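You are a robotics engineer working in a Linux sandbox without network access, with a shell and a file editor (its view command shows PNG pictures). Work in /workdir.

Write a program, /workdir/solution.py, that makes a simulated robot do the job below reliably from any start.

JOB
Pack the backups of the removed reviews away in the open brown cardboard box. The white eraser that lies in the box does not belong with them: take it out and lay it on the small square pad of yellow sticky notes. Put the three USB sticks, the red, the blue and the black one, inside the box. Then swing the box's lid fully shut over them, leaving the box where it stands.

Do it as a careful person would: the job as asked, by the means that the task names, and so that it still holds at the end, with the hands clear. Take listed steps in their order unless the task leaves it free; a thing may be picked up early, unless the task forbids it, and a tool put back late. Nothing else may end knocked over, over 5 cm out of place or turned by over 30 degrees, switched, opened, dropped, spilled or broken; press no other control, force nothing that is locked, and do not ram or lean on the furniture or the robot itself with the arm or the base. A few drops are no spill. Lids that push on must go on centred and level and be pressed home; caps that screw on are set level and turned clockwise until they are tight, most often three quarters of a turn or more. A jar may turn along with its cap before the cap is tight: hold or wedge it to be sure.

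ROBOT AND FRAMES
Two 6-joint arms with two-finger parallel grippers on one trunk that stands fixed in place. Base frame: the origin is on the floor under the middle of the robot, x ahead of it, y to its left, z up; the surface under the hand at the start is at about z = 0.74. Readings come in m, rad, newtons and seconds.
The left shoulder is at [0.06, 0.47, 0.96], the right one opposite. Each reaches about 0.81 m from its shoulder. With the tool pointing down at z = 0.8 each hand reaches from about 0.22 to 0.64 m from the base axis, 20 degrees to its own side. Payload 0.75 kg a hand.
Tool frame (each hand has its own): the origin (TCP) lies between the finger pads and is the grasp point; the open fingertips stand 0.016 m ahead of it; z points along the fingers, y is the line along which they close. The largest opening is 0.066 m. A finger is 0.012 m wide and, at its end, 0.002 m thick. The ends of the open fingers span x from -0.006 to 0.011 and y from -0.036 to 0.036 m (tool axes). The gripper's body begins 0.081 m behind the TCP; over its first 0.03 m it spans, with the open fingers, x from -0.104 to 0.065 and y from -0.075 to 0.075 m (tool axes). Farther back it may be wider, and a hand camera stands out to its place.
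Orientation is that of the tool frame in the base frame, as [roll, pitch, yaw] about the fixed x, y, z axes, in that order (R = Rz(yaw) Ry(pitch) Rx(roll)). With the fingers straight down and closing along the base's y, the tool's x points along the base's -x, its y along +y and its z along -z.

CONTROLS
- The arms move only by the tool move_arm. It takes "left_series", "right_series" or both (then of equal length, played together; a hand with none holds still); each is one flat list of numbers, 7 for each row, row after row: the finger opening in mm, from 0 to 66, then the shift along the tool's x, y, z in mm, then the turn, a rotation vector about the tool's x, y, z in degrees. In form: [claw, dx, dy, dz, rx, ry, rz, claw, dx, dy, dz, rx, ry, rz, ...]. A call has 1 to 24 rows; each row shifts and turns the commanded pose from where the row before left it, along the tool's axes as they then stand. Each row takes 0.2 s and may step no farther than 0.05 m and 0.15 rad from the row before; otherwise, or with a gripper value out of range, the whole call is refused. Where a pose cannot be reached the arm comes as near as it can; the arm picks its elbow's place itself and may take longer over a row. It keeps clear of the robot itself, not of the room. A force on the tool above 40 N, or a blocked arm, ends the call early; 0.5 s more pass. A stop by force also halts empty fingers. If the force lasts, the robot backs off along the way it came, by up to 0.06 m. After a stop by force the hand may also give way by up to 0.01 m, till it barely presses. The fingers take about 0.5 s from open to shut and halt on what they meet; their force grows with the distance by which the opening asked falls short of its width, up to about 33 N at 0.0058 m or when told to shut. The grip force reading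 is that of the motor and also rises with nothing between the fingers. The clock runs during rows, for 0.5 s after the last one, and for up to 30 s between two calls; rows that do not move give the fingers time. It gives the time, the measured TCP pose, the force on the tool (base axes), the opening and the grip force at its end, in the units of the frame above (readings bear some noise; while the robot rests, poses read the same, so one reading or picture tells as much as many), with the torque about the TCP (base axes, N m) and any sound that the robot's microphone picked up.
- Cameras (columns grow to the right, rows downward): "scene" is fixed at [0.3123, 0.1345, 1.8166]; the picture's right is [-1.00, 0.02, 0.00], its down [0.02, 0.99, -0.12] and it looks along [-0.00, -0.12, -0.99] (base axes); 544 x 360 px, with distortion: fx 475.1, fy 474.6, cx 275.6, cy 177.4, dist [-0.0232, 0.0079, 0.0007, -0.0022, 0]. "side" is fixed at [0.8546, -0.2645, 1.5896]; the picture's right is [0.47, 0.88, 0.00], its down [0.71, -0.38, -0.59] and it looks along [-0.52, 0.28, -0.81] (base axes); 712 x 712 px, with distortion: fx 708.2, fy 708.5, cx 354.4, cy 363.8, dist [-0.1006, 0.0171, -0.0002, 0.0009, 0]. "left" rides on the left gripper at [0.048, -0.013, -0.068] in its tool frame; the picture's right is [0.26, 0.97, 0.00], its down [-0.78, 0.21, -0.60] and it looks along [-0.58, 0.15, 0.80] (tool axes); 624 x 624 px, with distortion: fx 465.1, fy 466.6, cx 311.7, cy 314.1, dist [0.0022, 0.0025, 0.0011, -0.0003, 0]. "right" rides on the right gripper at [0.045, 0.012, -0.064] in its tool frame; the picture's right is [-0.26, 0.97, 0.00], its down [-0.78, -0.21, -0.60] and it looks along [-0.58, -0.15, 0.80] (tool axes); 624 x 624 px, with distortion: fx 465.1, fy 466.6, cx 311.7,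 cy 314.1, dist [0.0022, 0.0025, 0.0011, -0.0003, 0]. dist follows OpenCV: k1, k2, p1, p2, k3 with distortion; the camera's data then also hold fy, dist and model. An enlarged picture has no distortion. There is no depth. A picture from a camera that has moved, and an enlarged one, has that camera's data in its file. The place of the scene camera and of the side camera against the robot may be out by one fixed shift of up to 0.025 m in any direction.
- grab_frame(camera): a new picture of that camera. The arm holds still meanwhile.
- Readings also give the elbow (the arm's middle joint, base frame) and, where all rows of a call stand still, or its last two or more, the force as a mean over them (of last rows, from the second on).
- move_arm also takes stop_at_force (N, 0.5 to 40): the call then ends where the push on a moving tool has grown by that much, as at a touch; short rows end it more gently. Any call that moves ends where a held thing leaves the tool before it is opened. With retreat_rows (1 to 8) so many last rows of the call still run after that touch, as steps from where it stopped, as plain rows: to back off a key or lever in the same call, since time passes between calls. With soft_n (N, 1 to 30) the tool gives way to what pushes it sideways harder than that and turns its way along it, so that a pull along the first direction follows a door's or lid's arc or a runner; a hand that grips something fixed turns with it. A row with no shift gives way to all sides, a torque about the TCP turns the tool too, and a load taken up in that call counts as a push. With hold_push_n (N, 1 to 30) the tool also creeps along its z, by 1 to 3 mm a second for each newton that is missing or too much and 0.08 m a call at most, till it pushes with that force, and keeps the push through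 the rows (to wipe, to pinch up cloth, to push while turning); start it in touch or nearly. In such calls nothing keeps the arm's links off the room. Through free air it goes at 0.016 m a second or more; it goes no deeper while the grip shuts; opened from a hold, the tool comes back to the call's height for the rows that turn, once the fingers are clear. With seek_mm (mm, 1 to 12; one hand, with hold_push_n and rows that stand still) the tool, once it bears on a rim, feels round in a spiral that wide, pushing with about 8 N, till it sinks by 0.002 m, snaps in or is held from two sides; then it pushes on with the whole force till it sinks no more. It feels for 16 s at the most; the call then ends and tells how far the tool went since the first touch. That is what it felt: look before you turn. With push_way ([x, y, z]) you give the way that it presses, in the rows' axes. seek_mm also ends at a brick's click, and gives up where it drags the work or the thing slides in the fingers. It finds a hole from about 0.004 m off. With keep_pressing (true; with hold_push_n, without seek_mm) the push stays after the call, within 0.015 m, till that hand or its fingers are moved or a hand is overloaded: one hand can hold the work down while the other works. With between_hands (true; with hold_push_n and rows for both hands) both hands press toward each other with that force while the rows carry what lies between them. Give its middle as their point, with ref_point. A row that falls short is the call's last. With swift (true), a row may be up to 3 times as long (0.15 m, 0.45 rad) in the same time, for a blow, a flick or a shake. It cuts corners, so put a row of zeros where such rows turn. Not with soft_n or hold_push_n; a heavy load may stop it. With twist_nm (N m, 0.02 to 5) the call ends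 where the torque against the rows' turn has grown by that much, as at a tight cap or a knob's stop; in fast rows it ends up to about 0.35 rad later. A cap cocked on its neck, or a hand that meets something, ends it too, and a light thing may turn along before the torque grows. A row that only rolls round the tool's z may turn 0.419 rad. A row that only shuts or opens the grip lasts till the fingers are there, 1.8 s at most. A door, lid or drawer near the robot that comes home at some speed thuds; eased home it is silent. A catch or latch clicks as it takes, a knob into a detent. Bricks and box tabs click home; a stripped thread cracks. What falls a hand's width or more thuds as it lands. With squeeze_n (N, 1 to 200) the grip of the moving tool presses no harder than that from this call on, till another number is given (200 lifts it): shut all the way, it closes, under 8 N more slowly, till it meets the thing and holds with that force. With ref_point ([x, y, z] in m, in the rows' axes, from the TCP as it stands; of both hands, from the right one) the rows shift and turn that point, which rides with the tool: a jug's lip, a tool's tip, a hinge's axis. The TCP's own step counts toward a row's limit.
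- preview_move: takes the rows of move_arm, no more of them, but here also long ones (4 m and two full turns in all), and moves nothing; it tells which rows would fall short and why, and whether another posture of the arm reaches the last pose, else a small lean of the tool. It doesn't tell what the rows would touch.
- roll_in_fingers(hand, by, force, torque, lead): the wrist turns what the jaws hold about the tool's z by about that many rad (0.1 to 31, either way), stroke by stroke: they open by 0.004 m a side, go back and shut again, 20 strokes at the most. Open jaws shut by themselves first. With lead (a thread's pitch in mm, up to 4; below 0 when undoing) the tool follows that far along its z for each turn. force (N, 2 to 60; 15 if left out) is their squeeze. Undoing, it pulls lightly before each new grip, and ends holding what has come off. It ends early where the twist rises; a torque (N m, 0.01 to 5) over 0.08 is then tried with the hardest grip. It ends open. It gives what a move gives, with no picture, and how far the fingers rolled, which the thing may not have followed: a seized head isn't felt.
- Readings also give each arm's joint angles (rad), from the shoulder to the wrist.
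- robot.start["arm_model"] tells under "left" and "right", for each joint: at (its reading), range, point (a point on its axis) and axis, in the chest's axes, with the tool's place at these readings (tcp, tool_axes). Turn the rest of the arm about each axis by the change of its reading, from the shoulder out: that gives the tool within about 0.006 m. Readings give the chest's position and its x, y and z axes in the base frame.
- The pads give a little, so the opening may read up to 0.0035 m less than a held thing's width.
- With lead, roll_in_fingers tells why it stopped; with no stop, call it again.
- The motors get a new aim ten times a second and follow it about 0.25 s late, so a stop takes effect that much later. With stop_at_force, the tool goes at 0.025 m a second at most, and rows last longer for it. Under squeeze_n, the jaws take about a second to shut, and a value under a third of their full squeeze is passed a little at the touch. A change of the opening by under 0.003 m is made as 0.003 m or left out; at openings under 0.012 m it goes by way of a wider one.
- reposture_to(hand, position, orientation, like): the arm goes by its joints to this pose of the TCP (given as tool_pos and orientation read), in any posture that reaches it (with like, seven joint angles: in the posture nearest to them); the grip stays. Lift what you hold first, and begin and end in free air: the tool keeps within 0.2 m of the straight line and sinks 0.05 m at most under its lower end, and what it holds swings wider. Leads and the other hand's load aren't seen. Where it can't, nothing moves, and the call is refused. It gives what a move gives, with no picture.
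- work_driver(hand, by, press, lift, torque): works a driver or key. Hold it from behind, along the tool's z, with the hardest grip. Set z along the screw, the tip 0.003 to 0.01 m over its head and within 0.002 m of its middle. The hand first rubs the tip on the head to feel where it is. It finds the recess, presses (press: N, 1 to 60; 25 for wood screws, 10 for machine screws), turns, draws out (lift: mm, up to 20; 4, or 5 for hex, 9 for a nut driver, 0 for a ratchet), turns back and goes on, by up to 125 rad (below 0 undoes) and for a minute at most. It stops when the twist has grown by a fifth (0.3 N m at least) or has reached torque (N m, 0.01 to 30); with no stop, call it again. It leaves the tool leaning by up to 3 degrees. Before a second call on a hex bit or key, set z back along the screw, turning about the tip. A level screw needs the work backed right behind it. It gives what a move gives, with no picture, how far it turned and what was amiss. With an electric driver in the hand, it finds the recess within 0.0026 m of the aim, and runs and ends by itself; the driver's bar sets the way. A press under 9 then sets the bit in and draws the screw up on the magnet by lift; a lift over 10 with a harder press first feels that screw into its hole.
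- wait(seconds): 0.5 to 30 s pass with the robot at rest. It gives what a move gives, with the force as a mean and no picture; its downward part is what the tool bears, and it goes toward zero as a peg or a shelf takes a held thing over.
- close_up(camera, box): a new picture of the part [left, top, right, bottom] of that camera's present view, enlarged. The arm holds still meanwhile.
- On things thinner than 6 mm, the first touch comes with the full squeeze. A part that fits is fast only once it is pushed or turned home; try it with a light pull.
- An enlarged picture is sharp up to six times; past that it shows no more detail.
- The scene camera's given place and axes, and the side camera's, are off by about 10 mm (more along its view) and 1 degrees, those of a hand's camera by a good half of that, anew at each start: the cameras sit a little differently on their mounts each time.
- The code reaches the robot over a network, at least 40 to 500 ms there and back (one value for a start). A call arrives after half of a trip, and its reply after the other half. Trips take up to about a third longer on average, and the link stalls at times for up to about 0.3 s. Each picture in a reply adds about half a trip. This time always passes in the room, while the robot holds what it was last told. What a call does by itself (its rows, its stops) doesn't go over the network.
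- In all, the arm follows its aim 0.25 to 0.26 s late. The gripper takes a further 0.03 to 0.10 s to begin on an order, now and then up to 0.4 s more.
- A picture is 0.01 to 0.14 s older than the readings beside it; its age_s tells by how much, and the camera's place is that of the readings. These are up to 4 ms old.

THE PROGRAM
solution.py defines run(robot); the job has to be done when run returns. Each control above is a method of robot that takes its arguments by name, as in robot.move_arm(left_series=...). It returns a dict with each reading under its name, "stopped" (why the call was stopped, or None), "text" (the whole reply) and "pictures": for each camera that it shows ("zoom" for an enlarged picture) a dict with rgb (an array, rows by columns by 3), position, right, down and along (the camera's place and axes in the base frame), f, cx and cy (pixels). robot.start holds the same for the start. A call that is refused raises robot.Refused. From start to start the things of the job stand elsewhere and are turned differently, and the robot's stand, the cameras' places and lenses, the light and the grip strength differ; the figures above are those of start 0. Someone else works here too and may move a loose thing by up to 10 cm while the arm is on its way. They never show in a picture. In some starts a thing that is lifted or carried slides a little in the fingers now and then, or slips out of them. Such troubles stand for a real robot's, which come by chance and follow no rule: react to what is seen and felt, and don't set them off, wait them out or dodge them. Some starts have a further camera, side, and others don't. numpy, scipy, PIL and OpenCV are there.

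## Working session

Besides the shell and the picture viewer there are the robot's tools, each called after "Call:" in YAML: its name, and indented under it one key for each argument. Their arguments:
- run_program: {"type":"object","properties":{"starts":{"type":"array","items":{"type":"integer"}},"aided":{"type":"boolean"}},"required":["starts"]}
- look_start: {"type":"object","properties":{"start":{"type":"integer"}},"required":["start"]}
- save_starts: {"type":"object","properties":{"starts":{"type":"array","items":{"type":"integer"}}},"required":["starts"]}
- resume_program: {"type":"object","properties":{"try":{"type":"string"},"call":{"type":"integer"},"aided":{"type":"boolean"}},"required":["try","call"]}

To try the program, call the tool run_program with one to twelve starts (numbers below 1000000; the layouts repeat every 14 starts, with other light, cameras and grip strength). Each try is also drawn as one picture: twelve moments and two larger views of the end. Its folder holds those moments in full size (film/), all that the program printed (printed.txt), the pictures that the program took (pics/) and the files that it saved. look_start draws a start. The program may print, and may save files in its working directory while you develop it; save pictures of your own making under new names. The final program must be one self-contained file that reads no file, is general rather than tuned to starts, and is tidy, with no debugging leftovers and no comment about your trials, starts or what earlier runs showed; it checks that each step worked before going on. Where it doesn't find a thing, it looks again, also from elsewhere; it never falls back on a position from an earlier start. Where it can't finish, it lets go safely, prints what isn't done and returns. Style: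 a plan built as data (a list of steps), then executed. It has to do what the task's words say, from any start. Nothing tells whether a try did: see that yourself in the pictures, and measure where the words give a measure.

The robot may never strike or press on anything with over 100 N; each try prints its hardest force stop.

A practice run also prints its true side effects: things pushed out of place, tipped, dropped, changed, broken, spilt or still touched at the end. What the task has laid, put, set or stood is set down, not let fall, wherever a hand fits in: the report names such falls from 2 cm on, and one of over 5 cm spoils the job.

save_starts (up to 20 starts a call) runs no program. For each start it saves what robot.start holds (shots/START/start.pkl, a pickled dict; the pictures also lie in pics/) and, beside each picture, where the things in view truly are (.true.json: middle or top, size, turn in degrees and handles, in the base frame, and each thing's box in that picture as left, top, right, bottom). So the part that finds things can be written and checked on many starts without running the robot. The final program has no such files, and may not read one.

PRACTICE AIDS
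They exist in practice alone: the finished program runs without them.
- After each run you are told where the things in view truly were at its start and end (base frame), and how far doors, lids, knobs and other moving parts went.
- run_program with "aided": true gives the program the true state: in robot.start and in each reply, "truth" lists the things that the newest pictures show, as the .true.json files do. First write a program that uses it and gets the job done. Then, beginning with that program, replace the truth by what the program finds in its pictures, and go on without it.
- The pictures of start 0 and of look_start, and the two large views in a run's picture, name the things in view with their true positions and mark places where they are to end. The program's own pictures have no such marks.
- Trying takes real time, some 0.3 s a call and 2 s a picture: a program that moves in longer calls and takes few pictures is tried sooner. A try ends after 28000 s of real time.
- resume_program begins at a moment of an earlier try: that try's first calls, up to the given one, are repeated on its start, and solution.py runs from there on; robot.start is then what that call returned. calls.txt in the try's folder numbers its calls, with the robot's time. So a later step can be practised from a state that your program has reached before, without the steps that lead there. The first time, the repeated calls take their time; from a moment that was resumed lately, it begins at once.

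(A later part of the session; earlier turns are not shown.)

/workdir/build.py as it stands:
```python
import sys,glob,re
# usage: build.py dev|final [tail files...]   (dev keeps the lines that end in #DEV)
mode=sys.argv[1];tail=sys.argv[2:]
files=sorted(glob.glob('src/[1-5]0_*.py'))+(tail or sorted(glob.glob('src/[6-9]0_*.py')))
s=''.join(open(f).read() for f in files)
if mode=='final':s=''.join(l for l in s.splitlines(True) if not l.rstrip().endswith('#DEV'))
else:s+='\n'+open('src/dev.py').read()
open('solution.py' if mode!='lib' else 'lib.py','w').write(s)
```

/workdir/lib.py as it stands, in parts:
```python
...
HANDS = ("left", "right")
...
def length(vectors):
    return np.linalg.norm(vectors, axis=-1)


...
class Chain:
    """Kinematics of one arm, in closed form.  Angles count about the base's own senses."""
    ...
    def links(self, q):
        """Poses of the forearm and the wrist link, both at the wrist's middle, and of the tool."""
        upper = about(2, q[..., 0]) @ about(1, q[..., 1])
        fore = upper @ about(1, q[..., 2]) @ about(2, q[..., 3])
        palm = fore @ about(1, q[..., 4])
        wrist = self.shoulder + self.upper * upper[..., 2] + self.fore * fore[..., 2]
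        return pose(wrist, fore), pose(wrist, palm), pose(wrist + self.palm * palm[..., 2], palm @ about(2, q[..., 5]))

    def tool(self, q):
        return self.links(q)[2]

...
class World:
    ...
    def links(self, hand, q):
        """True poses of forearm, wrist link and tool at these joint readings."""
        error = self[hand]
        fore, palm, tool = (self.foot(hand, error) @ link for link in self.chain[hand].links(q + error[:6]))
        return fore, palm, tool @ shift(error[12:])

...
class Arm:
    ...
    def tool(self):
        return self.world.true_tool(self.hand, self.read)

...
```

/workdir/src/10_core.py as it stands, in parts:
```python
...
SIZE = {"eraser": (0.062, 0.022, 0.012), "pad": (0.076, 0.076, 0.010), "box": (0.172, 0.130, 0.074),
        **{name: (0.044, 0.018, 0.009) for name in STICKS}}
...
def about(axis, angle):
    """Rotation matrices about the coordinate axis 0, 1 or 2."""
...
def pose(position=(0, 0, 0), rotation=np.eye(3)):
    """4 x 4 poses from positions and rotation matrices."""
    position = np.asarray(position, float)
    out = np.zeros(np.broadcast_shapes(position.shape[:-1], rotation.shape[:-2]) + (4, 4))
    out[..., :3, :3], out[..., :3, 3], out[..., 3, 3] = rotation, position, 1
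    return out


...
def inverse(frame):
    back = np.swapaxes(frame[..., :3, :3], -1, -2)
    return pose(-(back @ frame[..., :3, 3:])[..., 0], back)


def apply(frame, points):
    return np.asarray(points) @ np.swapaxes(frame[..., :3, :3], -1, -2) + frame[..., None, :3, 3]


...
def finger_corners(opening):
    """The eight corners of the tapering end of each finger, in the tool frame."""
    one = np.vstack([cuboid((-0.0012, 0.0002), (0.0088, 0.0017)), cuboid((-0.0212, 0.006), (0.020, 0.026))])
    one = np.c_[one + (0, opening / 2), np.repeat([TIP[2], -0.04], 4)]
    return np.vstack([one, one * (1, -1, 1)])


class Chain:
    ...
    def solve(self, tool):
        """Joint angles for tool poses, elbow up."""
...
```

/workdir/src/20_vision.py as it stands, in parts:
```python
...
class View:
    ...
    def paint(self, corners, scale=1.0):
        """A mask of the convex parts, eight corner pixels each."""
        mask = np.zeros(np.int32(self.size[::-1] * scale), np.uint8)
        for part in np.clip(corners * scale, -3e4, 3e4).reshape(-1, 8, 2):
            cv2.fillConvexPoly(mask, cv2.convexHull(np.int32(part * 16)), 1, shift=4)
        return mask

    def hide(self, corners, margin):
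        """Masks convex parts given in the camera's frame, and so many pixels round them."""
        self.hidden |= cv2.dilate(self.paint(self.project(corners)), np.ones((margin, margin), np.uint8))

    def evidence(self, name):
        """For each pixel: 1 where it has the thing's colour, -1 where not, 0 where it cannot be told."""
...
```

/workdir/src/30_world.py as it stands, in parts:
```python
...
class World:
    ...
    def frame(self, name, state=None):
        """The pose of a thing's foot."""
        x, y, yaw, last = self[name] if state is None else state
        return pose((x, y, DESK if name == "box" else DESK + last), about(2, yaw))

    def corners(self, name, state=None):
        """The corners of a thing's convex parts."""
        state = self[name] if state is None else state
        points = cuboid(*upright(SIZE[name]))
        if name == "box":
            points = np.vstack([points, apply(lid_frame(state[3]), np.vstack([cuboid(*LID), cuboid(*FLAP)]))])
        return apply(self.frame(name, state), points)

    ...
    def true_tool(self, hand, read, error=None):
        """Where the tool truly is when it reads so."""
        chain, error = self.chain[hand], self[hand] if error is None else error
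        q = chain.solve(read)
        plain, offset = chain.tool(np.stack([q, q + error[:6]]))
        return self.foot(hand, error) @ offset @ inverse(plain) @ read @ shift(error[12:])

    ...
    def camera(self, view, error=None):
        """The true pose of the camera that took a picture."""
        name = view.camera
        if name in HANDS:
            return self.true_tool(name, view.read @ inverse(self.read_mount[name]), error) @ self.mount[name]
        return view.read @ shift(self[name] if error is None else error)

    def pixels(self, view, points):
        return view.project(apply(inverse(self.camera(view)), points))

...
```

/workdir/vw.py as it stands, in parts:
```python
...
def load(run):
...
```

View /workdir/runs/011_start22/film.png

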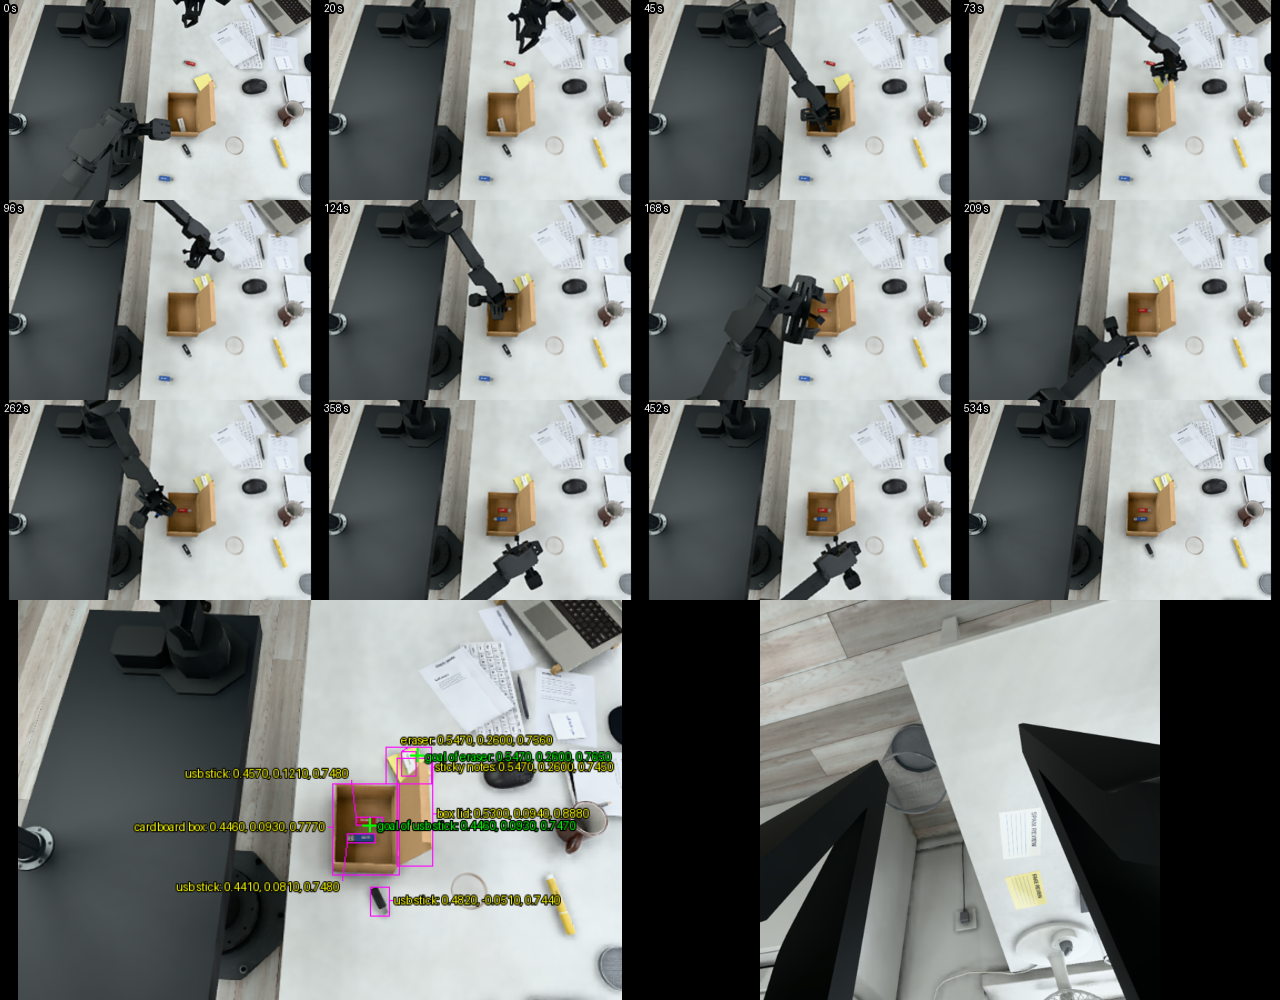

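```bash
cd /workdir && cat vw.py && ls runs/011_start22/pics | tr '\n' ' '; python3 build.py lib /dev/null; python3 - <<'E'
import json
t=json.load(open('shots/22/pics/000_scene.true.json')) if False else None
import glob
print(glob.glob('shots/22/*')+glob.glob('shots/22/pics/*'))
E
```

```text
# usage: vw.py RUN out cols size idx...   (idx = call numbers of pictures; none = all)
from lib import *
import sys,glob,json,os
def load(run):
    V=pickle.load(open(run+'/views.pkl','rb'))
    if '009_' in run:V=[v for i,v in enumerate(V) if i==0 or not (v[0]==V[i-1][0] and np.array_equal(v[1],V[i-1][1]))]
    files=[f for f in sorted(glob.glob(run+'/pics/*.png')) if not os.path.basename(f).startswith('000') and 'zoom' not in f]
    st=pickle.load(open('shots/14/start.pkl','rb'));out={}
    for f,(cam,read,arms,wd,ld,t) in zip(files,V):
        assert cam in f,(cam,f)
        W=World.__new__(World);W.__dict__=dict(wd)
        if W.chain is None:W.chain={h:Chain(st,h) for h in HANDS}
        else:
            ch={}
            for h in HANDS:ch[h]=Chain.__new__(Chain);ch[h].__dict__=W.chain[h]
            W.chain=ch
        p=json.load(open(f[:-3]+'json'));p['rgb']=cv2.imread(f)[:,:,::-1].copy()
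        v=View(cam,p,W.cast[cam]);v.rgb=p['rgb'];out[int(os.path.basename(f).split('_')[0])]=(v,W,arms,ld,t)
    return out
def draw(im,u,c):
    for k in range(0,len(u),8):
        for i in range(8):
            for b in(1,2,4):
                if not i&b:cv2.line(im,tuple(np.int32(np.clip(u[k+i],-1e4,1e4)*16)),tuple(np.int32(np.clip(u[k+i+b],-1e4,1e4)*16)),c,1,cv2.LINE_AA,4)
if __name__=='__main__':
    D=load(sys.argv[1]);cols=int(sys.argv[3]);S=int(sys.argv[4]);ims=[]
    for i in ([int(a) for a in sys.argv[5:]] or D):
        v,W,arms,ld,t=D[i];k=S/v.size.max();im=cv2.resize(v.rgb[:,:,::-1],None,fx=k,fy=k,interpolation=cv2.INTER_AREA if k<1 else cv2.INTER_CUBIC)
        f=lambda u:(u+.5)*k-.5
        for n in SIZE:
            if n in W and n not in[l[0] for l in ld.values()]:
                if (apply(inverse(W.camera(v)),W.corners(n))[:,2]>0.01).all():draw(im,f(W.pixels(v,W.corners(n))),(0,255,0) if n!='box' else (255,0,0))
        if v.camera in HANDS:
            M=inverse(W.mount[v.camera]);draw(im,f(v.project(apply(M,finger_corners(arms[v.camera][1])))),(0,0,255))
            if v.camera in ld:n,g=ld[v.camera][:2];draw(im,f(v.project(apply(M@g,cuboid(*upright(SIZE[n]))))),(255,0,255))
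        cv2.putText(im,'%d %s %.0fs'%(i,v.camera,t),(5,20),0,.6,(0,0,255),2)
        ims.append(cv2.copyMakeBorder(im,0,S-im.shape[0],0,S-im.shape[1],0))
    while len(ims)%cols:ims.append(ims[0]*0)
    cv2.imwrite(sys.argv[2],np.vstack([np.hstack(ims[i:i+cols]) for i in range(0,len(ims),cols)]))
000_left.json 000_left.png 000_right.json 000_right.png 000_scene.json 000_scene.png 000_side.json 000_side.png 004_scene.json 004_scene.png 005_side.json 005_side.png 007_left.json 007_left.png 010_left.json 010_left.png 012_left.json 012_left.png 015_left.json 015_left.png 017_left.json 017_left.png 021_left.json 021_left.png 032_left.json 032_left.png 047_left.json 047_left.png 052_left.json 052_left.png 070_left.json 070_left.png 073_left.json 073_left.png 081_left.json 081_left.png 095_left.json 095_left.png 100_left.json 100_left.png 117_left.json 117_left.png 122_right.json 122_right.png 125_right.json 125_right.png 127_right.json 127_right.png 130_right.json 130_right.png 133_right.json 133_right.png 143_right.json 143_right.png 156_right.json 156_right.png 159_right.json 159_right.png 170_right.json 170_right.png 174_left.json 174_left.png 184_left.json 184_left.png 197_left.json 197_left.png 202_left.json 202_left.png 216_left.json 216_left.png 221_right.json 221_right.png 231_right.json 231_right.png 244_right.json 244_right.png 248_right.json 248_right.png 260_right.json 260_right.png 273_right.json 273_right.png 284_right.json 284_right.png 298_right.json 298_right.png 307_right.json 307_right.png 321_right.json 321_right.png 330_right.json 330_right.png 347_right.json 347_right.png 352_right.json 352_right.png ['shots/22/start.pkl', 'shots/22/pics', 'shots/22/pics/000_scene.png', 'shots/22/pics/000_left.json', 'shots/22/pics/000_left.png', 'shots/22/pics/000_side.true.json',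 'shots/22/pics/000_scene.json', 'shots/22/pics/000_scene.true.json', 'shots/22/pics/000_right.true.json', 'shots/22/pics/000_right.png', 'shots/22/pics/000_left.true.json', 'shots/22/pics/000_side.json', 'shots/22/pics/000_right.json', 'shots/22/pics/000_side.png']
```

```bash
cd /workdir && python3 vw.py runs/011_start22 v/a.png 3 500 122 133 143 221 231 248 && python3 - <<'E'
from vw import *
D=load('runs/011_start22')
for i in D:
    v,W,arms,ld,t=D[i]
    if v.camera=='right':
        s='%d %.0f'%(i,t)
        print(s,'err',np.round(W['right']*1000).astype(int),'q',np.round(W.chain['right'].solve(arms['right'][0]),2), 'true z %.4f read z %.4f'%(W.true_tool('right',arms['right'][0])[2,3],arms['right'][0][2,3]),W['black stick'] if 'black stick' in W else '')
E
```

```text
122 156 err [0 0 0 0 0 0 0 0 0 0 0 0 0 0 0 0 0 0] q [0.88 0.75 0.26 0.26 1.74 0.71] true z 1.1625 read z 1.1625 [ 0.4617 -0.0457  2.1298 -0.    ]
125 160 err [  7  -3  -4  18  -2 -50   0   0   0   0   0   1   0   0   0   0   0  -1] q [0.86 0.84 0.3  0.2  1.48 1.92] true z 1.1268 read z 1.1221 [ 0.4614 -0.0457  2.1287 -0.    ]
127 165 err [  6  -3  -3  20  -1 -52   0  -1   0   1   0   1   0   0   0   0  -1  -1] q [ 0.93  0.77  0.3  -0.08  1.85 -0.7 ] true z 1.1340 read z 1.1310 [ 0.4613 -0.0456  2.1286 -0.    ]
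130 168 err [  7  -3   2  17  -7 -54  -1  -1   2   1   0   1   0   0   0  -1   0  -1] q [ 1.03  0.78  0.3  -0.37  1.64 -1.92] true z 1.1485 read z 1.1461 [ 0.4618 -0.0454  2.1292 -0.    ]
133 175 err [ 11  -3  -5  12  -2 -50  -1  -1   0   1   2   1   0   0   0  -2  -1   0] q [ 0.78  0.67  1.53 -0.09  0.89  0.93] true z 0.8262 read z 0.8237 [ 0.4617 -0.0453  2.1287 -0.    ]
143 184 err [  9  -2  -4  15  -3 -50  -1  -1   2   1   2   1   0   0  -1  -2  -1  -1] q [ 0.78  0.76  1.55 -0.1   0.8   0.96] true z 0.7838 read z 0.7806 [ 0.4622 -0.0453  2.1299 -0.    ]
156 198 err [  7  -3   0  17  -3 -51   0   0   2   1   2   1   0   0  -1  -2  -1  -1] q [ 0.78  0.68  1.53 -0.1   0.89  0.95] true z 0.8217 read z 0.8180 [ 0.4619 -0.0456  2.1297 -0.    ]
159 204 err [  7  -3   0  17  -3 -51   0   0   2   1   2   1   0   0  -1  -2  -1  -1] q [ 0.92  0.85  1.22  0.03  1.04 -1.  ] true z 0.8206 read z 0.8163 [ 0.4619 -0.0456  2.1297 -0.    ]
170 216 err [  8  -3   0  16  -3 -50   0  -1   2   1   2   1   0   0  -1  -2  -1   0] q [ 0.92  0.87  1.2   0.03  1.05 -1.  ] true z 0.8150 read z 0.8107 [ 0.4618 -0.0456  2.1296 -0.    ]
221 305 err [ 12  -5   6  10  -6 -46   0  -1   3   3   4   1   0   0  -1  -2  -1   0] q [0.73 1.13 0.68 0.17 1.28 1.79] true z 0.8253 read z 0.8208 [ 0.4615 -0.0454  2.1285 -0.    ]
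231 314 err [ 12  -7   7  10  -6 -46   0  -1   3   3   4   1  -1   0  -1  -3  -1   0] q [0.72 1.19 0.71 0.18 1.18 1.75] true z 0.7850 read z 0.7802 [ 0.4628 -0.0431  2.1351 -0.0001]
244 340 err [ 12  -9  10  10  -6 -45   0   0   2   2   3   1  -1   0   0  -3  -1   0] q [0.72 1.12 0.69 0.17 1.27 1.76] true z 0.8307 read z 0.8257 [ 0.4627 -0.0423  2.1357 -0.0002]
248 356 err [ 12 -11  12  11  -6 -45   0   0   2   2   2   1  -1   0   0  -3  -2   0] q [0.68 1.16 0.62 0.24 1.3  1.78] true z 0.8336 read z 0.8283 [ 0.4783 -0.0467  2.0554 -0.0002]
260 366 err [ 11 -13  13  11  -5 -45   0   0   1   2   1   1  -1   0   0  -3  -2   0] q [0.68 1.23 0.64 0.22 1.23 1.76] true z 0.7842 read z 0.7785 [ 0.4816 -0.0527  2.0546 -0.0004]
273 392 err [ 12 -14  13  11  -5 -45   0   0   1   1   1   1  -1   0   0  -3  -2   0] q [0.68 1.16 0.6  0.21 1.32 1.78] true z 0.8328 read z 0.8272 [ 0.4819 -0.053   2.0522 -0.0004]
284 402 err [ 12 -14  14  11  -5 -45   0   0   1   1   1   1  -1   0   0  -3  -2   0] q [0.68 1.23 0.62 0.21 1.23 1.76] true z 0.7872 read z 0.7814 [ 0.4817 -0.0528  2.0538 -0.0005]
298 429 err [ 11 -16  15  12  -5 -45   0   1   0   1   0   1  -1   0   0  -3  -2   0] q [0.68 1.19 0.59 0.21 1.32 1.78] true z 0.8219 read z 0.8160 [ 0.482  -0.0535  2.0516 -0.0006]
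307 438 err [ 11 -17  16  12  -5 -45   0   1   0   1   0   1  -1   0   0  -4  -2   0] q [0.68 1.24 0.62 0.21 1.23 1.76] true z 0.7856 read z 0.7795 [ 0.4819 -0.053   2.0536 -0.0007]
321 464 err [ 11 -17  16  12  -5 -45   0   1   0   0   0   1  -1   0   0  -4  -2   0] q [0.68 1.18 0.6  0.21 1.32 1.78] true z 0.8257 read z 0.8196 [ 0.4821 -0.0534  2.053  -0.0007]
330 474 err [ 11 -18  16  12  -5 -45   0   1   0   0  -1   1  -1   0   0  -4  -2   0] q [0.68 1.24 0.63 0.21 1.22 1.76] true z 0.7828 read z 0.7766 [ 0.482  -0.0531  2.0538 -0.0008]
347 509 err [ 12 -17  16  12  -5 -44   0   1   0   0  -1   1  -1   0   0  -4  -2   0] q [ 0.7   1.15  0.64  0.18  1.28 -1.41] true z 0.8295 read z 0.8232 [ 0.4823 -0.0532  2.0532 -0.0008]
352 514 err [ 21 -16  10   2  -5 -30   1  -2  -1  -3   1   2  -1   0  -2  -9  -2   0] q [ 0.71  1.21  0.67  0.19  1.18 -1.42] true z 0.7873 read z 0.7815 [ 0.4779 -0.0488  2.0562 -0.0014]
```

View /workdir/v/a.png

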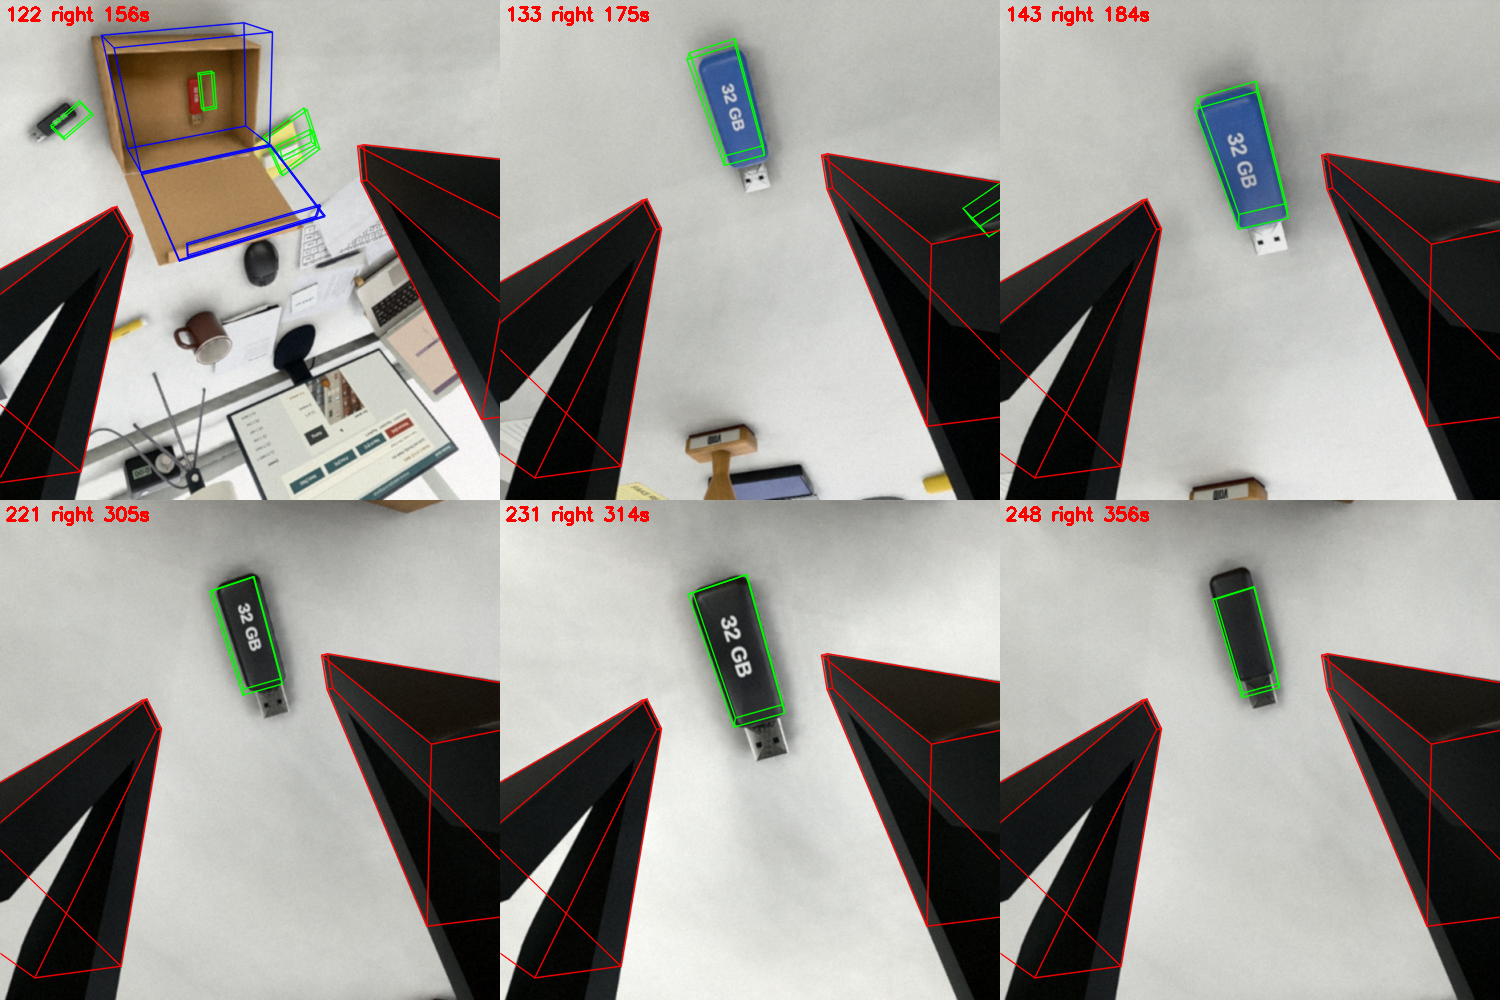

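```bash
cd /workdir && python3 - <<'E'
from lib import *
M=pickle.load(open('runs/011_start22/moves.pkl','rb'))
st=pickle.load(open('shots/22/start.pkl','rb'))
C={h:Chain(st,h) for h in HANDS}
for hand,qc,q,goal,sense,trim,F,t,w in M:
    if 300<t<326 or 357<t<377:
        T=C[hand].tool(q);Tc=C[hand].tool(qc);Tg=C[hand].tool(goal)
        print('%.1f'%t,hand[0],'q',np.round(q,3),'cmd-q',np.round((qc-q)*1000).astype(int),'goal-q',np.round((goal-q)*1000).astype(int),'s',np.round(sense,1),'F',F,'z %.4f'%T[2,3],'dcmd',np.round((Tc-T)[:3,3]*1000,1),w)
E
grep -h "down \[.*\] \[" runs/011_start{15,19}/printed.txt | grep -v "0\.0" | head -40; sed -n 1,12p runs/011_start22/calls.txt
```

```text
300.8 l q [-0.012 -0.312  1.794  0.002  1.59  -0.04 ] cmd-q [-15 -13   4   9   8 -24] goal-q [-16   6  -4  17  10 -24] s [ 1. -1.  1.  1.  1. -1.] F [11.2 -1.5  5.5] z 1.0784 dcmd [-3.8 -1.4  1.5] 0.0403
305.0 r q [0.727 1.132 0.681 0.166 1.283 1.786] cmd-q [  1  -5  25  -6 -27   3] goal-q [ -2 -14  23  -3 -21  -4] s [ 1.  1. -1.  1. -1.  1.] F [-21.2 -18.6   2.2] z 0.8208 dcmd [ 0.1 -1.2 -4.6] 0.0479
306.5 r q [0.72  1.131 0.682 0.175 1.266 1.766] cmd-q [ -3 -29  28  -3 -15  -3] goal-q [  0 -10  18   0  -9  -2] s [-1. -1.  1.  1. -1. -1.] F [13.9 11.7 -1.4] z 0.8214 dcmd [ 1.3 -2.3  8.4] 0.0479
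308.1 r q [0.718 1.162 0.69  0.183 1.226 1.757] cmd-q [  2   4  19  -8 -10   0] goal-q [ 3 -5  9 -5 -4  1] s [-0.3  1.   1.   1.  -1.  -1. ] F [7.2 4.5 5.2] z 0.8016 dcmd [-2.8 -3.2 -8.3] 0.0479
309.3 r q [0.723 1.196 0.695 0.184 1.191 1.749] cmd-q [  3  -1  25  -9 -15   1] goal-q [  1 -10  15  -3  -9   2] s [ 1.  1.  1.  0. -1. -1.] F [1.1 0.8 5.5] z 0.7809 dcmd [-3.4 -3.1 -7.3] 0.0479
310.2 r q [0.724 1.196 0.708 0.184 1.18  1.748] cmd-q [  2 -32  27 -13 -12   8] goal-q [ -1 -10   3  -3   2   4] s [ 1.  -1.   1.  -1.  -1.   0.2] F [ 8.1  7.8 -4.1] z 0.7771 dcmd [ 0.8 -0.9 10.2] 0.0479
311.2 r q [0.724 1.195 0.714 0.175 1.18  1.758] cmd-q [  1 -40  23  -7  -8   2] goal-q [-1 -9 -4  5  2 -7] s [ 0.7 -1.   1.  -1.   0.   1. ] F [21.1 19.5 -4.7] z 0.7755 dcmd [ 1.8  0.6 16.2] 0.0479
312.2 r q [0.724 1.189 0.717 0.182 1.179 1.746] cmd-q [  0 -42  12  -7  -2   4] goal-q [-1 -3 -6 -1  3  5] s [ 0.4 -1.  -0.8  1.   1.  -1. ] F [24.6 22.5 -6.2] z 0.7785 dcmd [ 3.7  1.8 20.6] 0.0479
313.2 r q [0.724 1.187 0.719 0.18  1.179 1.753] cmd-q [ -2 -43   4  -7   1   7] goal-q [-1 -1 -8  1  3 -1] s [ 0.1 -1.  -1.   0.3  1.   1. ] F [ 2.3  1.5 -7.6] z 0.7789 dcmd [ 6.   2.4 23.6] 0.0479
314.1 r q [0.722 1.187 0.714 0.181 1.183 1.752] cmd-q [ -1 -44   0  -7  -1   5] goal-q [ 2 -1 -4 -1 -1  0] s [-0.6 -1.  -1.   0.8  1.   0.3] F [-3.  -1.6 -8.2] z 0.7802 dcmd [ 6.8  3.3 25.1] 0.0479
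315.9 r q [0.719 1.21  0.699 0.198 1.155 1.738] cmd-q [ -1  -2  11  -6 -11  -4] goal-q [ 2 13  6 -1 -3 -3] s [-0.6  1.  -1.   1.  -1.  -1. ] F [-19.7 -17.1   4.6] z 0.7727 dcmd [ 0.5 -1.7 -2.1] 0.0479
316.9 r q [0.72  1.221 0.704 0.199 1.15  1.729] cmd-q [ 3 -1 15 -9 -8  2] goal-q [ 2  2  1 -2  2  5] s [ 0.5  1.   1.   0.5 -1.  -1. ] F [-18.7 -16.5   2.7] z 0.7648 dcmd [-2.1 -1.8 -3.8] 0.0479
317.9 r q [0.723 1.224 0.702 0.198 1.154 1.732] cmd-q [  3  -3  18 -12  -7   9] goal-q [-1 -1  3 -1 -2  3] s [ 1.   1.   1.  -0.6  0.   1. ] F [-8.  -8.4  4. ] z 0.7635 dcmd [-2.4 -2.6 -3.8] 0.0479
318.9 r q [0.723 1.223 0.705 0.193 1.152 1.741] cmd-q [  1 -11  18 -10  -9   2] goal-q [-2  0  0  4  0 -6] s [ 0.5  0.3  1.  -1.  -0.8  1. ] F [-5.2 -4.4  1.5] z 0.7633 dcmd [-0.1 -2.   1.2] 0.0479
320.4 r q [0.723 1.238 0.693 0.196 1.145 1.738] cmd-q [ -1   8  15  -4 -23  -7] goal-q [ -1  10   6   3 -13  -8] s [-0.4  1.  -1.   1.  -1.  -1. ] F [-27.7 -25.5  13.1] z 0.7577 dcmd [-0.  -2.5 -9. ] 0.05
321.4 r q [0.721 1.238 0.694 0.2   1.144 1.732] cmd-q [ -2  13  26  -6 -29  -6] goal-q [  0  10   6  -1 -12  -3] s [-1.  1.  1.  1. -1. -1.] F [ 0.  -1.7 16.1] z 0.7577 dcmd [ -1.9  -5.5 -15.3] 0.0504
322.3 r q [0.721 1.236 0.7   0.204 1.138 1.727] cmd-q [ -2  15  20 -10 -24  -1] goal-q [ 1 12  0 -5 -6  3] s [-1.  1.  1.  1. -1. -1.] F [-1.36 -2.4  17.51] z 0.7573 dcmd [ -1.5  -5.6 -14.9] 0.0311
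323.3 l q [-0.011 -0.317  1.797  0.001  1.591 -0.043] cmd-q [-16  -8   0  10   7 -21] goal-q [-17  11  -8  18   8 -21] s [ 1. -1.  1.  1.  1. -1.] F [-0.14  1.04 -1.22] z 1.0783 dcmd [-2.3 -1.4  1.6] 0.0403
324.4 r q [0.721 1.235 0.701 0.202 1.141 1.731] cmd-q [ -2  -1  16  -5 -12  -3] goal-q [ 0  1 -1  2 -2 -4] s [-1.  1.  1.  1. -1. -1.] F [ 4.95  3.76 -0.13] z 0.7573 dcmd [-0.  -3.2 -4.1] 0.0171
357.9 r q [0.674 1.164 0.608 0.204 1.311 1.772] cmd-q [ -1   7  34  -6 -26  -8] goal-q [-1  4 11  8 -9 -2] s [-0.6  1.   1.  -1.  -1.  -1. ] F [4.  2.4 5.1] z 0.8255 dcmd [ -2.5  -4.6 -14.3] 0.0479
358.9 r q [0.674 1.166 0.62  0.208 1.302 1.771] cmd-q [ -2   7  33  -2 -25  -9] goal-q [ 0  1  0  4  0 -1] s [-0.9  1.   1.   1.  -1.  -1. ] F [6.5 5.2 4.8] z 0.8207 dcmd [ -2.5  -4.6 -14.1] 0.0479
360.1 r q [0.673 1.189 0.637 0.213 1.263 1.761] cmd-q [  0  13  27  -5 -25  -7] goal-q [ 1  7 -6  0  0  1] s [-0.5  1.   1.   1.  -1.  -1. ] F [6.4 4.2 4.9] z 0.8027 dcmd [ -3.1  -3.8 -15.8] 0.0479
361.5 r q [0.678 1.225 0.651 0.216 1.228 1.756] cmd-q [  0  10  14  -4 -27 -11] goal-q [ -3   4 -15   2  -2  -3] s [ 0.5  1.   0.1  1.  -1.  -1. ] F [-16.8 -14.4   3.8] z 0.7780 dcmd [  0.3  -1.4 -10.2] 0.0479
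362.5 r q [0.677 1.227 0.645 0.217 1.223 1.752] cmd-q [ -4  12  11  -3 -23 -10] goal-q [-2  2 -9  1  3  1] s [-0.8  1.  -1.   1.  -1.  -1. ] F [-24.9 -19.    3.9] z 0.7787 dcmd [  1.7  -3.2 -10.3] 0.0479
363.5 r q [0.676 1.233 0.632 0.218 1.227 1.752] cmd-q [ -6   8  16  -4 -20  -8] goal-q [-1 -4  3  0 -1  1] s [-1.   1.  -1.   1.   0.7 -0.7] F [-24.1 -18.9   2.4] z 0.7791 dcmd [ 1.3 -4.5 -9.3] 0.0479
364.4 r q [0.672 1.232 0.639 0.222 1.223 1.747] cmd-q [ -2 -19  17  -9 -18  -1] goal-q [ 3 -4 -3 -5  3  6] s [-1.  -0.9  0.7  0.8  0.1 -0.2] F [21.9 16.8 -3.8] z 0.7774 dcmd [ 3.8 -1.1  6. ] 0.0479
365.4 r q [0.673 1.231 0.643 0.22  1.222 1.749] cmd-q [  2 -23   6 -13 -13   3] goal-q [ 2 -2 -7 -2  4  4] s [ 0.7 -1.  -0.8 -1.   1.   1. ] F [13.5 10.1 -5.8] z 0.7769 dcmd [ 4.4  2.  11.4] 0.0479
366.4 r q [0.676 1.232 0.635 0.218 1.232 1.756] cmd-q [  2 -26   6 -12 -18   0] goal-q [-1 -3  0  0 -5 -3] s [ 1. -1. -1. -1.  1.  1.] F [-6.4 -6.1 -6.6] z 0.7785 dcmd [ 5.8  2.7 13.1] 0.0479
368.3 r q [0.68  1.259 0.618 0.212 1.207 1.753] cmd-q [  0   7  22  -9 -33  -7] goal-q [ -3   2  16   3 -12  -2] s [ 1.  1. -1. -1. -1. -1.] F [-23.  -18.7   4.5] z 0.7678 dcmd [  0.2  -2.4 -10.7] 0.0479
369.2 r q [0.679 1.261 0.625 0.214 1.187 1.746] cmd-q [ -4   6  28  -5 -24  -2] goal-q [-2 -1 10  1  8  5] s [-0.4  1.   1.   0.7 -1.  -1. ] F [8.6 6.8 3.5] z 0.7647 dcmd [ -1.5  -5.5 -11.9] 0.0479
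370.2 r q [0.676 1.26  0.632 0.217 1.199 1.76 ] cmd-q [ -3   2  30  -5 -26  -7] goal-q [ 1  0  3 -1 -4 -9] s [-1.   0.7  1.   1.   1.   1. ] F [6.9 5.5 2.1] z 0.7633 dcmd [ -1.1  -5.3 -10.2] 0.0479
371.2 r q [0.677 1.26  0.634 0.215 1.192 1.754] cmd-q [ -2   5  31  -5 -28 -11] goal-q [ 0  1  1  1  3 -3] s [-0.6  0.8  1.   0.4 -1.  -1. ] F [4.1 3.1 3.6] z 0.7630 dcmd [ -1.8  -5.  -12.1] 0.0479
372.1 r q [0.677 1.26  0.647 0.217 1.187 1.745] cmd-q [ -1   8  18  -5 -16  -5] goal-q [  1   0 -13  -1   8   6] s [-0.3  1.   1.   0.9  0.4 -1. ] F [-9.5 -8.   2.6] z 0.7587 dcmd [ -1.8  -3.9 -10. ] 0.0479
373.1 r q [0.678 1.26  0.641 0.216 1.197 1.755] cmd-q [ -1   9  12  -6 -21  -6] goal-q [-1  1 -7  0 -2 -4] s [ 0.1  1.  -1.   0.4  1.   1. ] F [-6.1 -5.7  3. ] z 0.7607 dcmd [ 0.4 -2.5 -8.8] 0.0479
374.7 r q [0.677 1.268 0.637 0.22  1.188 1.745] cmd-q [ -2  24  12  -6 -41  -9] goal-q [  0  17  -7  -2 -14   1] s [-0.3  1.  -1.   1.  -1.  -1. ] F [13.8 10.2  2.2] z 0.7569 dcmd [  1.3  -2.6 -17.8] 0.0497
375.7 l q [-0.013 -0.315  1.796  0.003  1.593 -0.044] cmd-q [-15  -9   1   8   5 -20] goal-q [-15   9  -6  16   7 -20] s [ 1. -1.  1.  1.  1. -1.] F [-0.22 -0.1  -0.32] z 1.0784 dcmd [-2.4 -1.5  1.5] 0.0403
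376.7 r q [0.678 1.267 0.641 0.22  1.187 1.745] cmd-q [ -2   9  16  -4 -26  -9] goal-q [ 0  2 -3  0  2  0] s [-0.3  1.  -1.   1.  -1.  -1. ] F [13.19  9.71  1.55] z 0.7569 dcmd [  0.3  -2.8 -10.1] 0.049
[53] down [ 0.7 -1.6  1.7] [-8.2  9.4  4.8]
[71] down [0.5 0.2 0.1] [ 2.5 -0.5  5.7]
[98] down [-2.3  1.2  1.9] [-11.4   8.2   7.9]
[121] down [0.1 0.1 2. ] [ 2.7 -3.2  3.9]
[157] down [-0.1 -1.5  3.5] [-1.9  1.2  8.5]
[181] down [-0.4  0.8 -1.6] [-12.7  15.3   6.8]
[238] down [1.1 0.5 3.6] [-13.7 -12.1  18.4]
[264] down [ 0.2 -0.7  3.2] [-16.  -23.1   7.1]
[377] down [1.8 2.  4.3] [17.1 21.5 10. ]
[53] down [1.1 0.3 1.8] [-13.5  16.8   2.7]
[74] down [ 0.8 -0.7  1.3] [ 1.8 -0.5  6.9]
[100] down [-0.3 -0.2  3.3] [-3.   9.8 36.6]
[126] down [-1.5 -0.2 -1.7] [-9.8 11.9  4.2]
[182] down [0.7 2.4 3.6] [-13.9 -12.   12.9]
[203] down [1.8 1.  1.9] [3.1 3.8 6.8]
[229] down [ 0.5 -0.   3.3] [-4.6 -3.9 17.3]
[251] down [ 0.2  0.7 -0.2] [-18.8 -21.8   5.4]
[282] down [ 2.4 -1.4  4.5] [ 14.9 -15.8  15.1]
1 2.2 s move_arm
2 5.4 s move_arm
3 5.5 s grab_frame
4 5.6 s grab_frame
5 9.1 s move_arm
6 9.2 s grab_frame
7 10.9 s move_arm
8 11.0 s grab_frame
9 14.2 s move_arm
10 14.3 s grab_frame
11 19.9 s move_arm
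12 19.9 s grab_frame
```

```bash
cd /workdir && ls runs/*/moves.pkl; grep -h "mount" runs/011_start*/printed.txt; cat > fr.py <<'E'
from lib import *
import glob,sys
import matplotlib; matplotlib.use('Agg'); import matplotlib.pyplot as P
st=pickle.load(open('shots/22/start.pkl','rb'))
C={h:Chain(st,h) for h in HANDS}
fig,ax=P.subplots(2,4,figsize=(18,9));ax=ax.ravel()
for f,mk in zip(sorted(glob.glob(sys.argv[1]+'/moves.pkl')),'o+x^vsd*<>12'*3):
    M=pickle.load(open(f,'rb'))
    for h in HANDS:
        m=[x for x in M if x[0]==h]
        if len(m)<3: continue
        qc=np.array([x[1] for x in m]);q=np.array([x[2] for x in m]);F=np.array([x[6] for x in m])
        dq=np.diff(q,axis=0);q=q[1:];qc=qc[1:];F=F[1:]
        fore,palm,tool=C[h].links(q);hi=tool[:,2,3]>0.775
        rad=np.c_[np.cos(q[:,0]),np.sin(q[:,0]),0*q[:,0]]
        pz=(palm[:,:3,2]*rad).sum(1)
        g3=np.sin(q[:,1]+q[:,2])+0.25*pz;g2=np.sin(q[:,1])*1.5+g3
        G=[g2,g2,g3,g3,pz,pz]
        for j in range(6):
            k=(np.abs(dq[:,j])>0.02)&hi
            ax[j].scatter(G[j][k],(qc-q)[k,j]*1000,c=np.where(dq[k,j]>0,'r' if h=='left' else 'orange','b' if h=='left' else 'c'),marker=mk,s=18)
        ax[6].scatter(q[hi,2],length(F[hi,:2]),marker=mk,s=12);ax[7].scatter(q[hi,2],F[hi,2],marker=mk,s=12)
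for j in range(8):ax[j].grid();ax[j].set_title('joint %d'%j)
P.tight_layout();P.savefig('v/a.png',dpi=80)
E
python3 fr.py 'runs/011*' || echo nompl; python3 - <<'E'
import cv2,numpy as np
ims=[]
for n,b in (('143',(200,80,400,340)),('231',(190,70,390,360)),('260',(190,70,390,360)),('184_left',None)):
    if b is None: continue
    im=cv2.imread('runs/011_start22/pics/%s_right.png'%n)[b[1]:b[1]+280,b[0]:b[2]]
    im=(255*(im/255.)**0.6).astype('uint8')
    ims.append(cv2.resize(im,None,fx=2.5,fy=2.5,interpolation=cv2.INTER_CUBIC))
cv2.imwrite('v/b.png',np.hstack(ims))
E
```

```text
runs/010_start14/moves.pkl
runs/010_start17/moves.pkl
runs/010_start19/moves.pkl
runs/011_start15/moves.pkl
runs/011_start19/moves.pkl
runs/011_start22/moves.pkl
[10] mount left 125 [-0.0054  0.0046 -0.0019 -0.0053  0.0093 -0.0016]
[206] mount right 107 [ 0.0022 -0.0091 -0.0006 -0.0055 -0.0001  0.0027]
[10] mount left 105 [ 0.0026  0.0034 -0.012  -0.0071 -0.0002 -0.0013]
[144] mount right 112 [ 0.0009 -0.0006 -0.0001 -0.0082 -0.0032  0.003 ]
[9] mount left 110 [-0.0016  0.0019 -0.0048 -0.0084 -0.0005 -0.0077]
[156] mount right 120 [ 0.003   0.0014 -0.008  -0.0015 -0.0043  0.0021]
nomplTraceback (most recent call last):
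  File "/workdir/fr.py", line 3, in <module>
    import matplotlib; matplotlib.use('Agg'); import matplotlib.pyplot as P
    ^^^^^^^^^^^^^^^^^
ModuleNotFoundError: No module named 'matplotlib'
```

View /workdir/v/b.png

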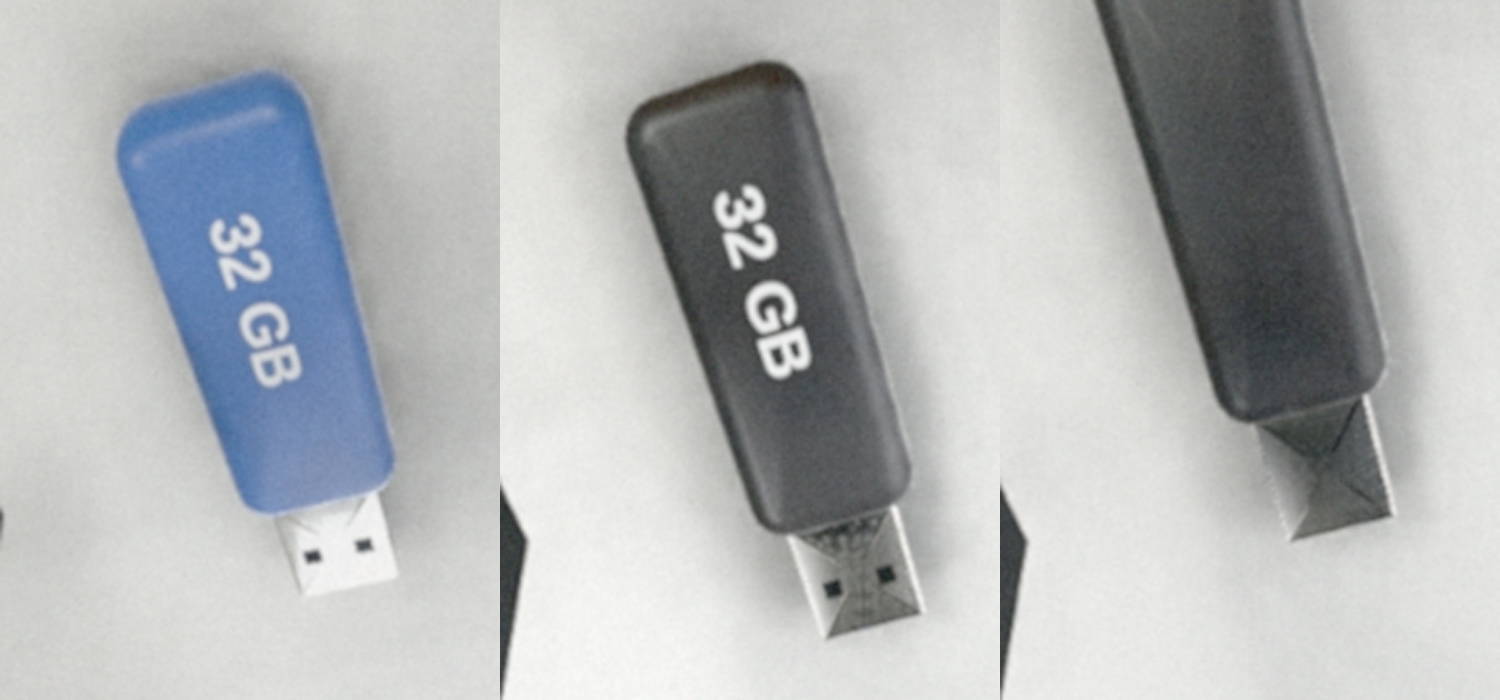

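```bash
cd /workdir && python3 -c "
import json;t=json.load(open('shots/22/pics/000_scene.true.json'))
for x in (t['things'] if isinstance(t,dict) else t):
    if 'usb' in x['name'] or 'eraser' in x['name']: print(x)
"; cat > shape.py <<'E'
from vw import *
from scipy.optimize import least_squares
for run in ('011_start22','011_start19','011_start15'):
  D=load('runs/'+run)
  for i,(v,W,arms,ld,t) in D.items():
    if v.camera not in HANDS or ld: continue
    cam=W.camera(v)
    for n in ('red stick','blue stick','eraser'):
        if n not in W: continue
        F=W.frame(n);c=apply(inverse(cam)@F,[(0,0,0.005)])[0]
        if not(0.05<c[2]<0.15) or abs(c[0])>.4*c[2] or abs(c[1])>.5*c[2]: continue
        M=inverse(W.mount[v.camera]);v.hide(apply(M,finger_corners(arms[v.camera][1])),9)
        ev=v.evidence(n);m=np.uint8(ev>0);k,lab=cv2.connectedComponents(m)
        u=W.pixels(v,W.corners(n));p=v.paint(u)>0;ids=np.bincount(lab[p],minlength=k);ids[0]=0
        if ids.max()<2000: continue
        m=np.uint8(lab==ids.argmax());cs,_=cv2.findContours(m,cv2.RETR_EXTERNAL,cv2.CHAIN_APPROX_NONE);ct=max(cs,key=len)[:,0].astype(float)
        from scipy.ndimage import gaussian_filter1d as g
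        ct=g(ct,3,axis=0,mode='wrap');tn=np.roll(ct,-2,0)-np.roll(ct,2,0);nm=tn[:,::-1]*(1,-1)/length(tn)[:,None];nm*=np.sign(((ct-ct.mean(0))*nm).sum())
        grid=np.float32(ct[:,None]+np.arange(-3.,4)[:,None]*nm[:,None]);pr=cv2.remap(v.image,grid[...,0],grid[...,1],cv2.INTER_LINEAR)
        con=pr[:,0]-pr[:,-1];inner=np.einsum('nkc,nc->nk',pr-pr[:,-1:],con)/((con**2).sum(1,keepdims=True)+1e-6)
        ct=(ct+nm*(np.clip(inner,0,1).sum(1,keepdims=True)-3.5))[::3]
        ok=cv2.dilate(v.hidden,np.ones((9,9),np.uint8))[ct[:,1].astype(int).clip(0,623),ct[:,0].astype(int).clip(0,623)]==0;ct=ct[ok]
        r=cv2.undistortPoints(ct.reshape(-1,1,2),v.lens,v.dist)[:,0];r=np.c_[r,np.ones(len(r))];r/=length(r)[:,None]
        S=np.array(SIZE[n]);d=np.linspace(-.035,.035,281)+length(c)
        def res(x):
            T=inverse(F@pose(x[:3],about(2,x[3])))@cam;pts=apply(T,r[:,None]*d[:,None])-(0,0,S[2]/2)
            h=(S+(x[5],0,0))/2-x[4];e=np.abs(pts)-h
            return np.r_[((length(np.maximum(e,0))+np.minimum(e.max(-1),0)).min(1)-x[4])*1e4,x[5]*(1e3 if FREE else 1e6)]
        out=''
        for FREE in (0,1):
            s=least_squares(res,[0,0,0,0,.002,0],x_scale=[.001,.001,.001,.01,.001,.001],loss='soft_l1',diff_step=None)
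            out+=' | dz %.1f r %.1f dL %.1f rms %.2f'%(s.x[2]*1e3,s.x[4]*1e3,s.x[5]*1e3,np.median(np.abs(s.fun))/10)
        print(run,i,v.camera,n,'%.3f'%c[2],len(ct),out)
E
python3 shape.py
```

```text
{'name': 'eraser', 'centre': [0.447, 0.052, 0.75], 'size': [0.062, 0.022, 0.012], 'yaw': -73.0, 'tilt': 0, 'foot_top_z': [0.744, 0.756], 'box': [303, 212, 319, 237]}
{'name': 'usb stick', 'centre': [0.478, 0.363, 0.744], 'size': [0.058, 0.018, 0.009], 'yaw': 165.0, 'tilt': 0, 'foot_top_z': [0.74, 0.749], 'box': [314, 109, 336, 119]}
{'name': 'usb stick', 'centre': [0.39, -0.166, 0.744], 'size': [0.058, 0.018, 0.009], 'yaw': -3.0, 'tilt': 0, 'foot_top_z': [0.74, 0.749], 'box': [270, 316, 296, 327]}
{'name': 'usb stick', 'centre': [0.471, -0.053, 0.744], 'size': [0.058, 0.018, 0.009], 'yaw': -58.0, 'tilt': 0, 'foot_top_z': [0.74, 0.749], 'box': [311, 259, 330, 284]}
011_start22 32 left eraser 0.122 222  | dz 1.1 r 2.0 dL -0.0 rms 0.15 | dz 5.7 r 2.4 dL -2.7 rms 0.16
011_start22 70 left eraser 0.144 183  | dz -1.3 r -0.5 dL 0.0 rms 0.17 | dz 6.1 r 2.7 dL -2.2 rms 0.10
011_start22 81 left red stick 0.121 149  | dz 2.9 r 3.7 dL 0.0 rms 0.13 | dz 1.3 r 3.8 dL 1.1 rms 0.02
011_start22 143 right blue stick 0.120 146  | dz 3.4 r 3.2 dL 0.0 rms 0.12 | dz 3.6 r 4.2 dL 1.6 rms 0.04
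011_start22 170 right blue stick 0.146 127  | dz 5.7 r 3.7 dL 0.0 rms 0.15 | dz 4.2 r 4.1 dL 1.5 rms 0.03
011_start22 184 left blue stick 0.124 149  | dz 3.2 r 3.2 dL 0.0 rms 0.11 | dz 2.8 r 4.0 dL 1.4 rms 0.02
011_start19 30 left eraser 0.135 181  | dz 1.6 r 2.7 dL -0.0 rms 0.28 | dz 1.2 r -2.3 dL -2.8 rms 0.21
011_start19 75 left red stick 0.126 141  | dz -2.6 r -0.2 dL 0.0 rms 0.06 | dz 1.8 r 4.2 dL 2.2 rms 0.03
011_start19 136 right blue stick 0.118 155  | dz 3.7 r 3.4 dL 0.0 rms 0.10 | dz 3.0 r 3.9 dL 1.0 rms 0.02
011_start15 30 left eraser 0.120 226  | dz 0.6 r 2.1 dL -0.0 rms 0.51 | dz 1.5 r -1.2 dL -2.9 rms 0.25
011_start15 61 left eraser 0.142 589  | dz 46.0 r -62.9 dL 0.0 rms 19.49 | dz 46.3 r -46.0 dL 121.9 rms 13.51
011_start15 74 left red stick 0.118 153  | dz 2.9 r 4.1 dL 0.0 rms 0.18 | dz 0.3 r 3.9 dL 1.4 rms 0.02
011_start15 125 left blue stick 0.118 153  | dz -1.1 r -0.2 dL -0.0 rms 0.04 | dz 2.9 r 4.4 dL 2.1 rms 0.03
```

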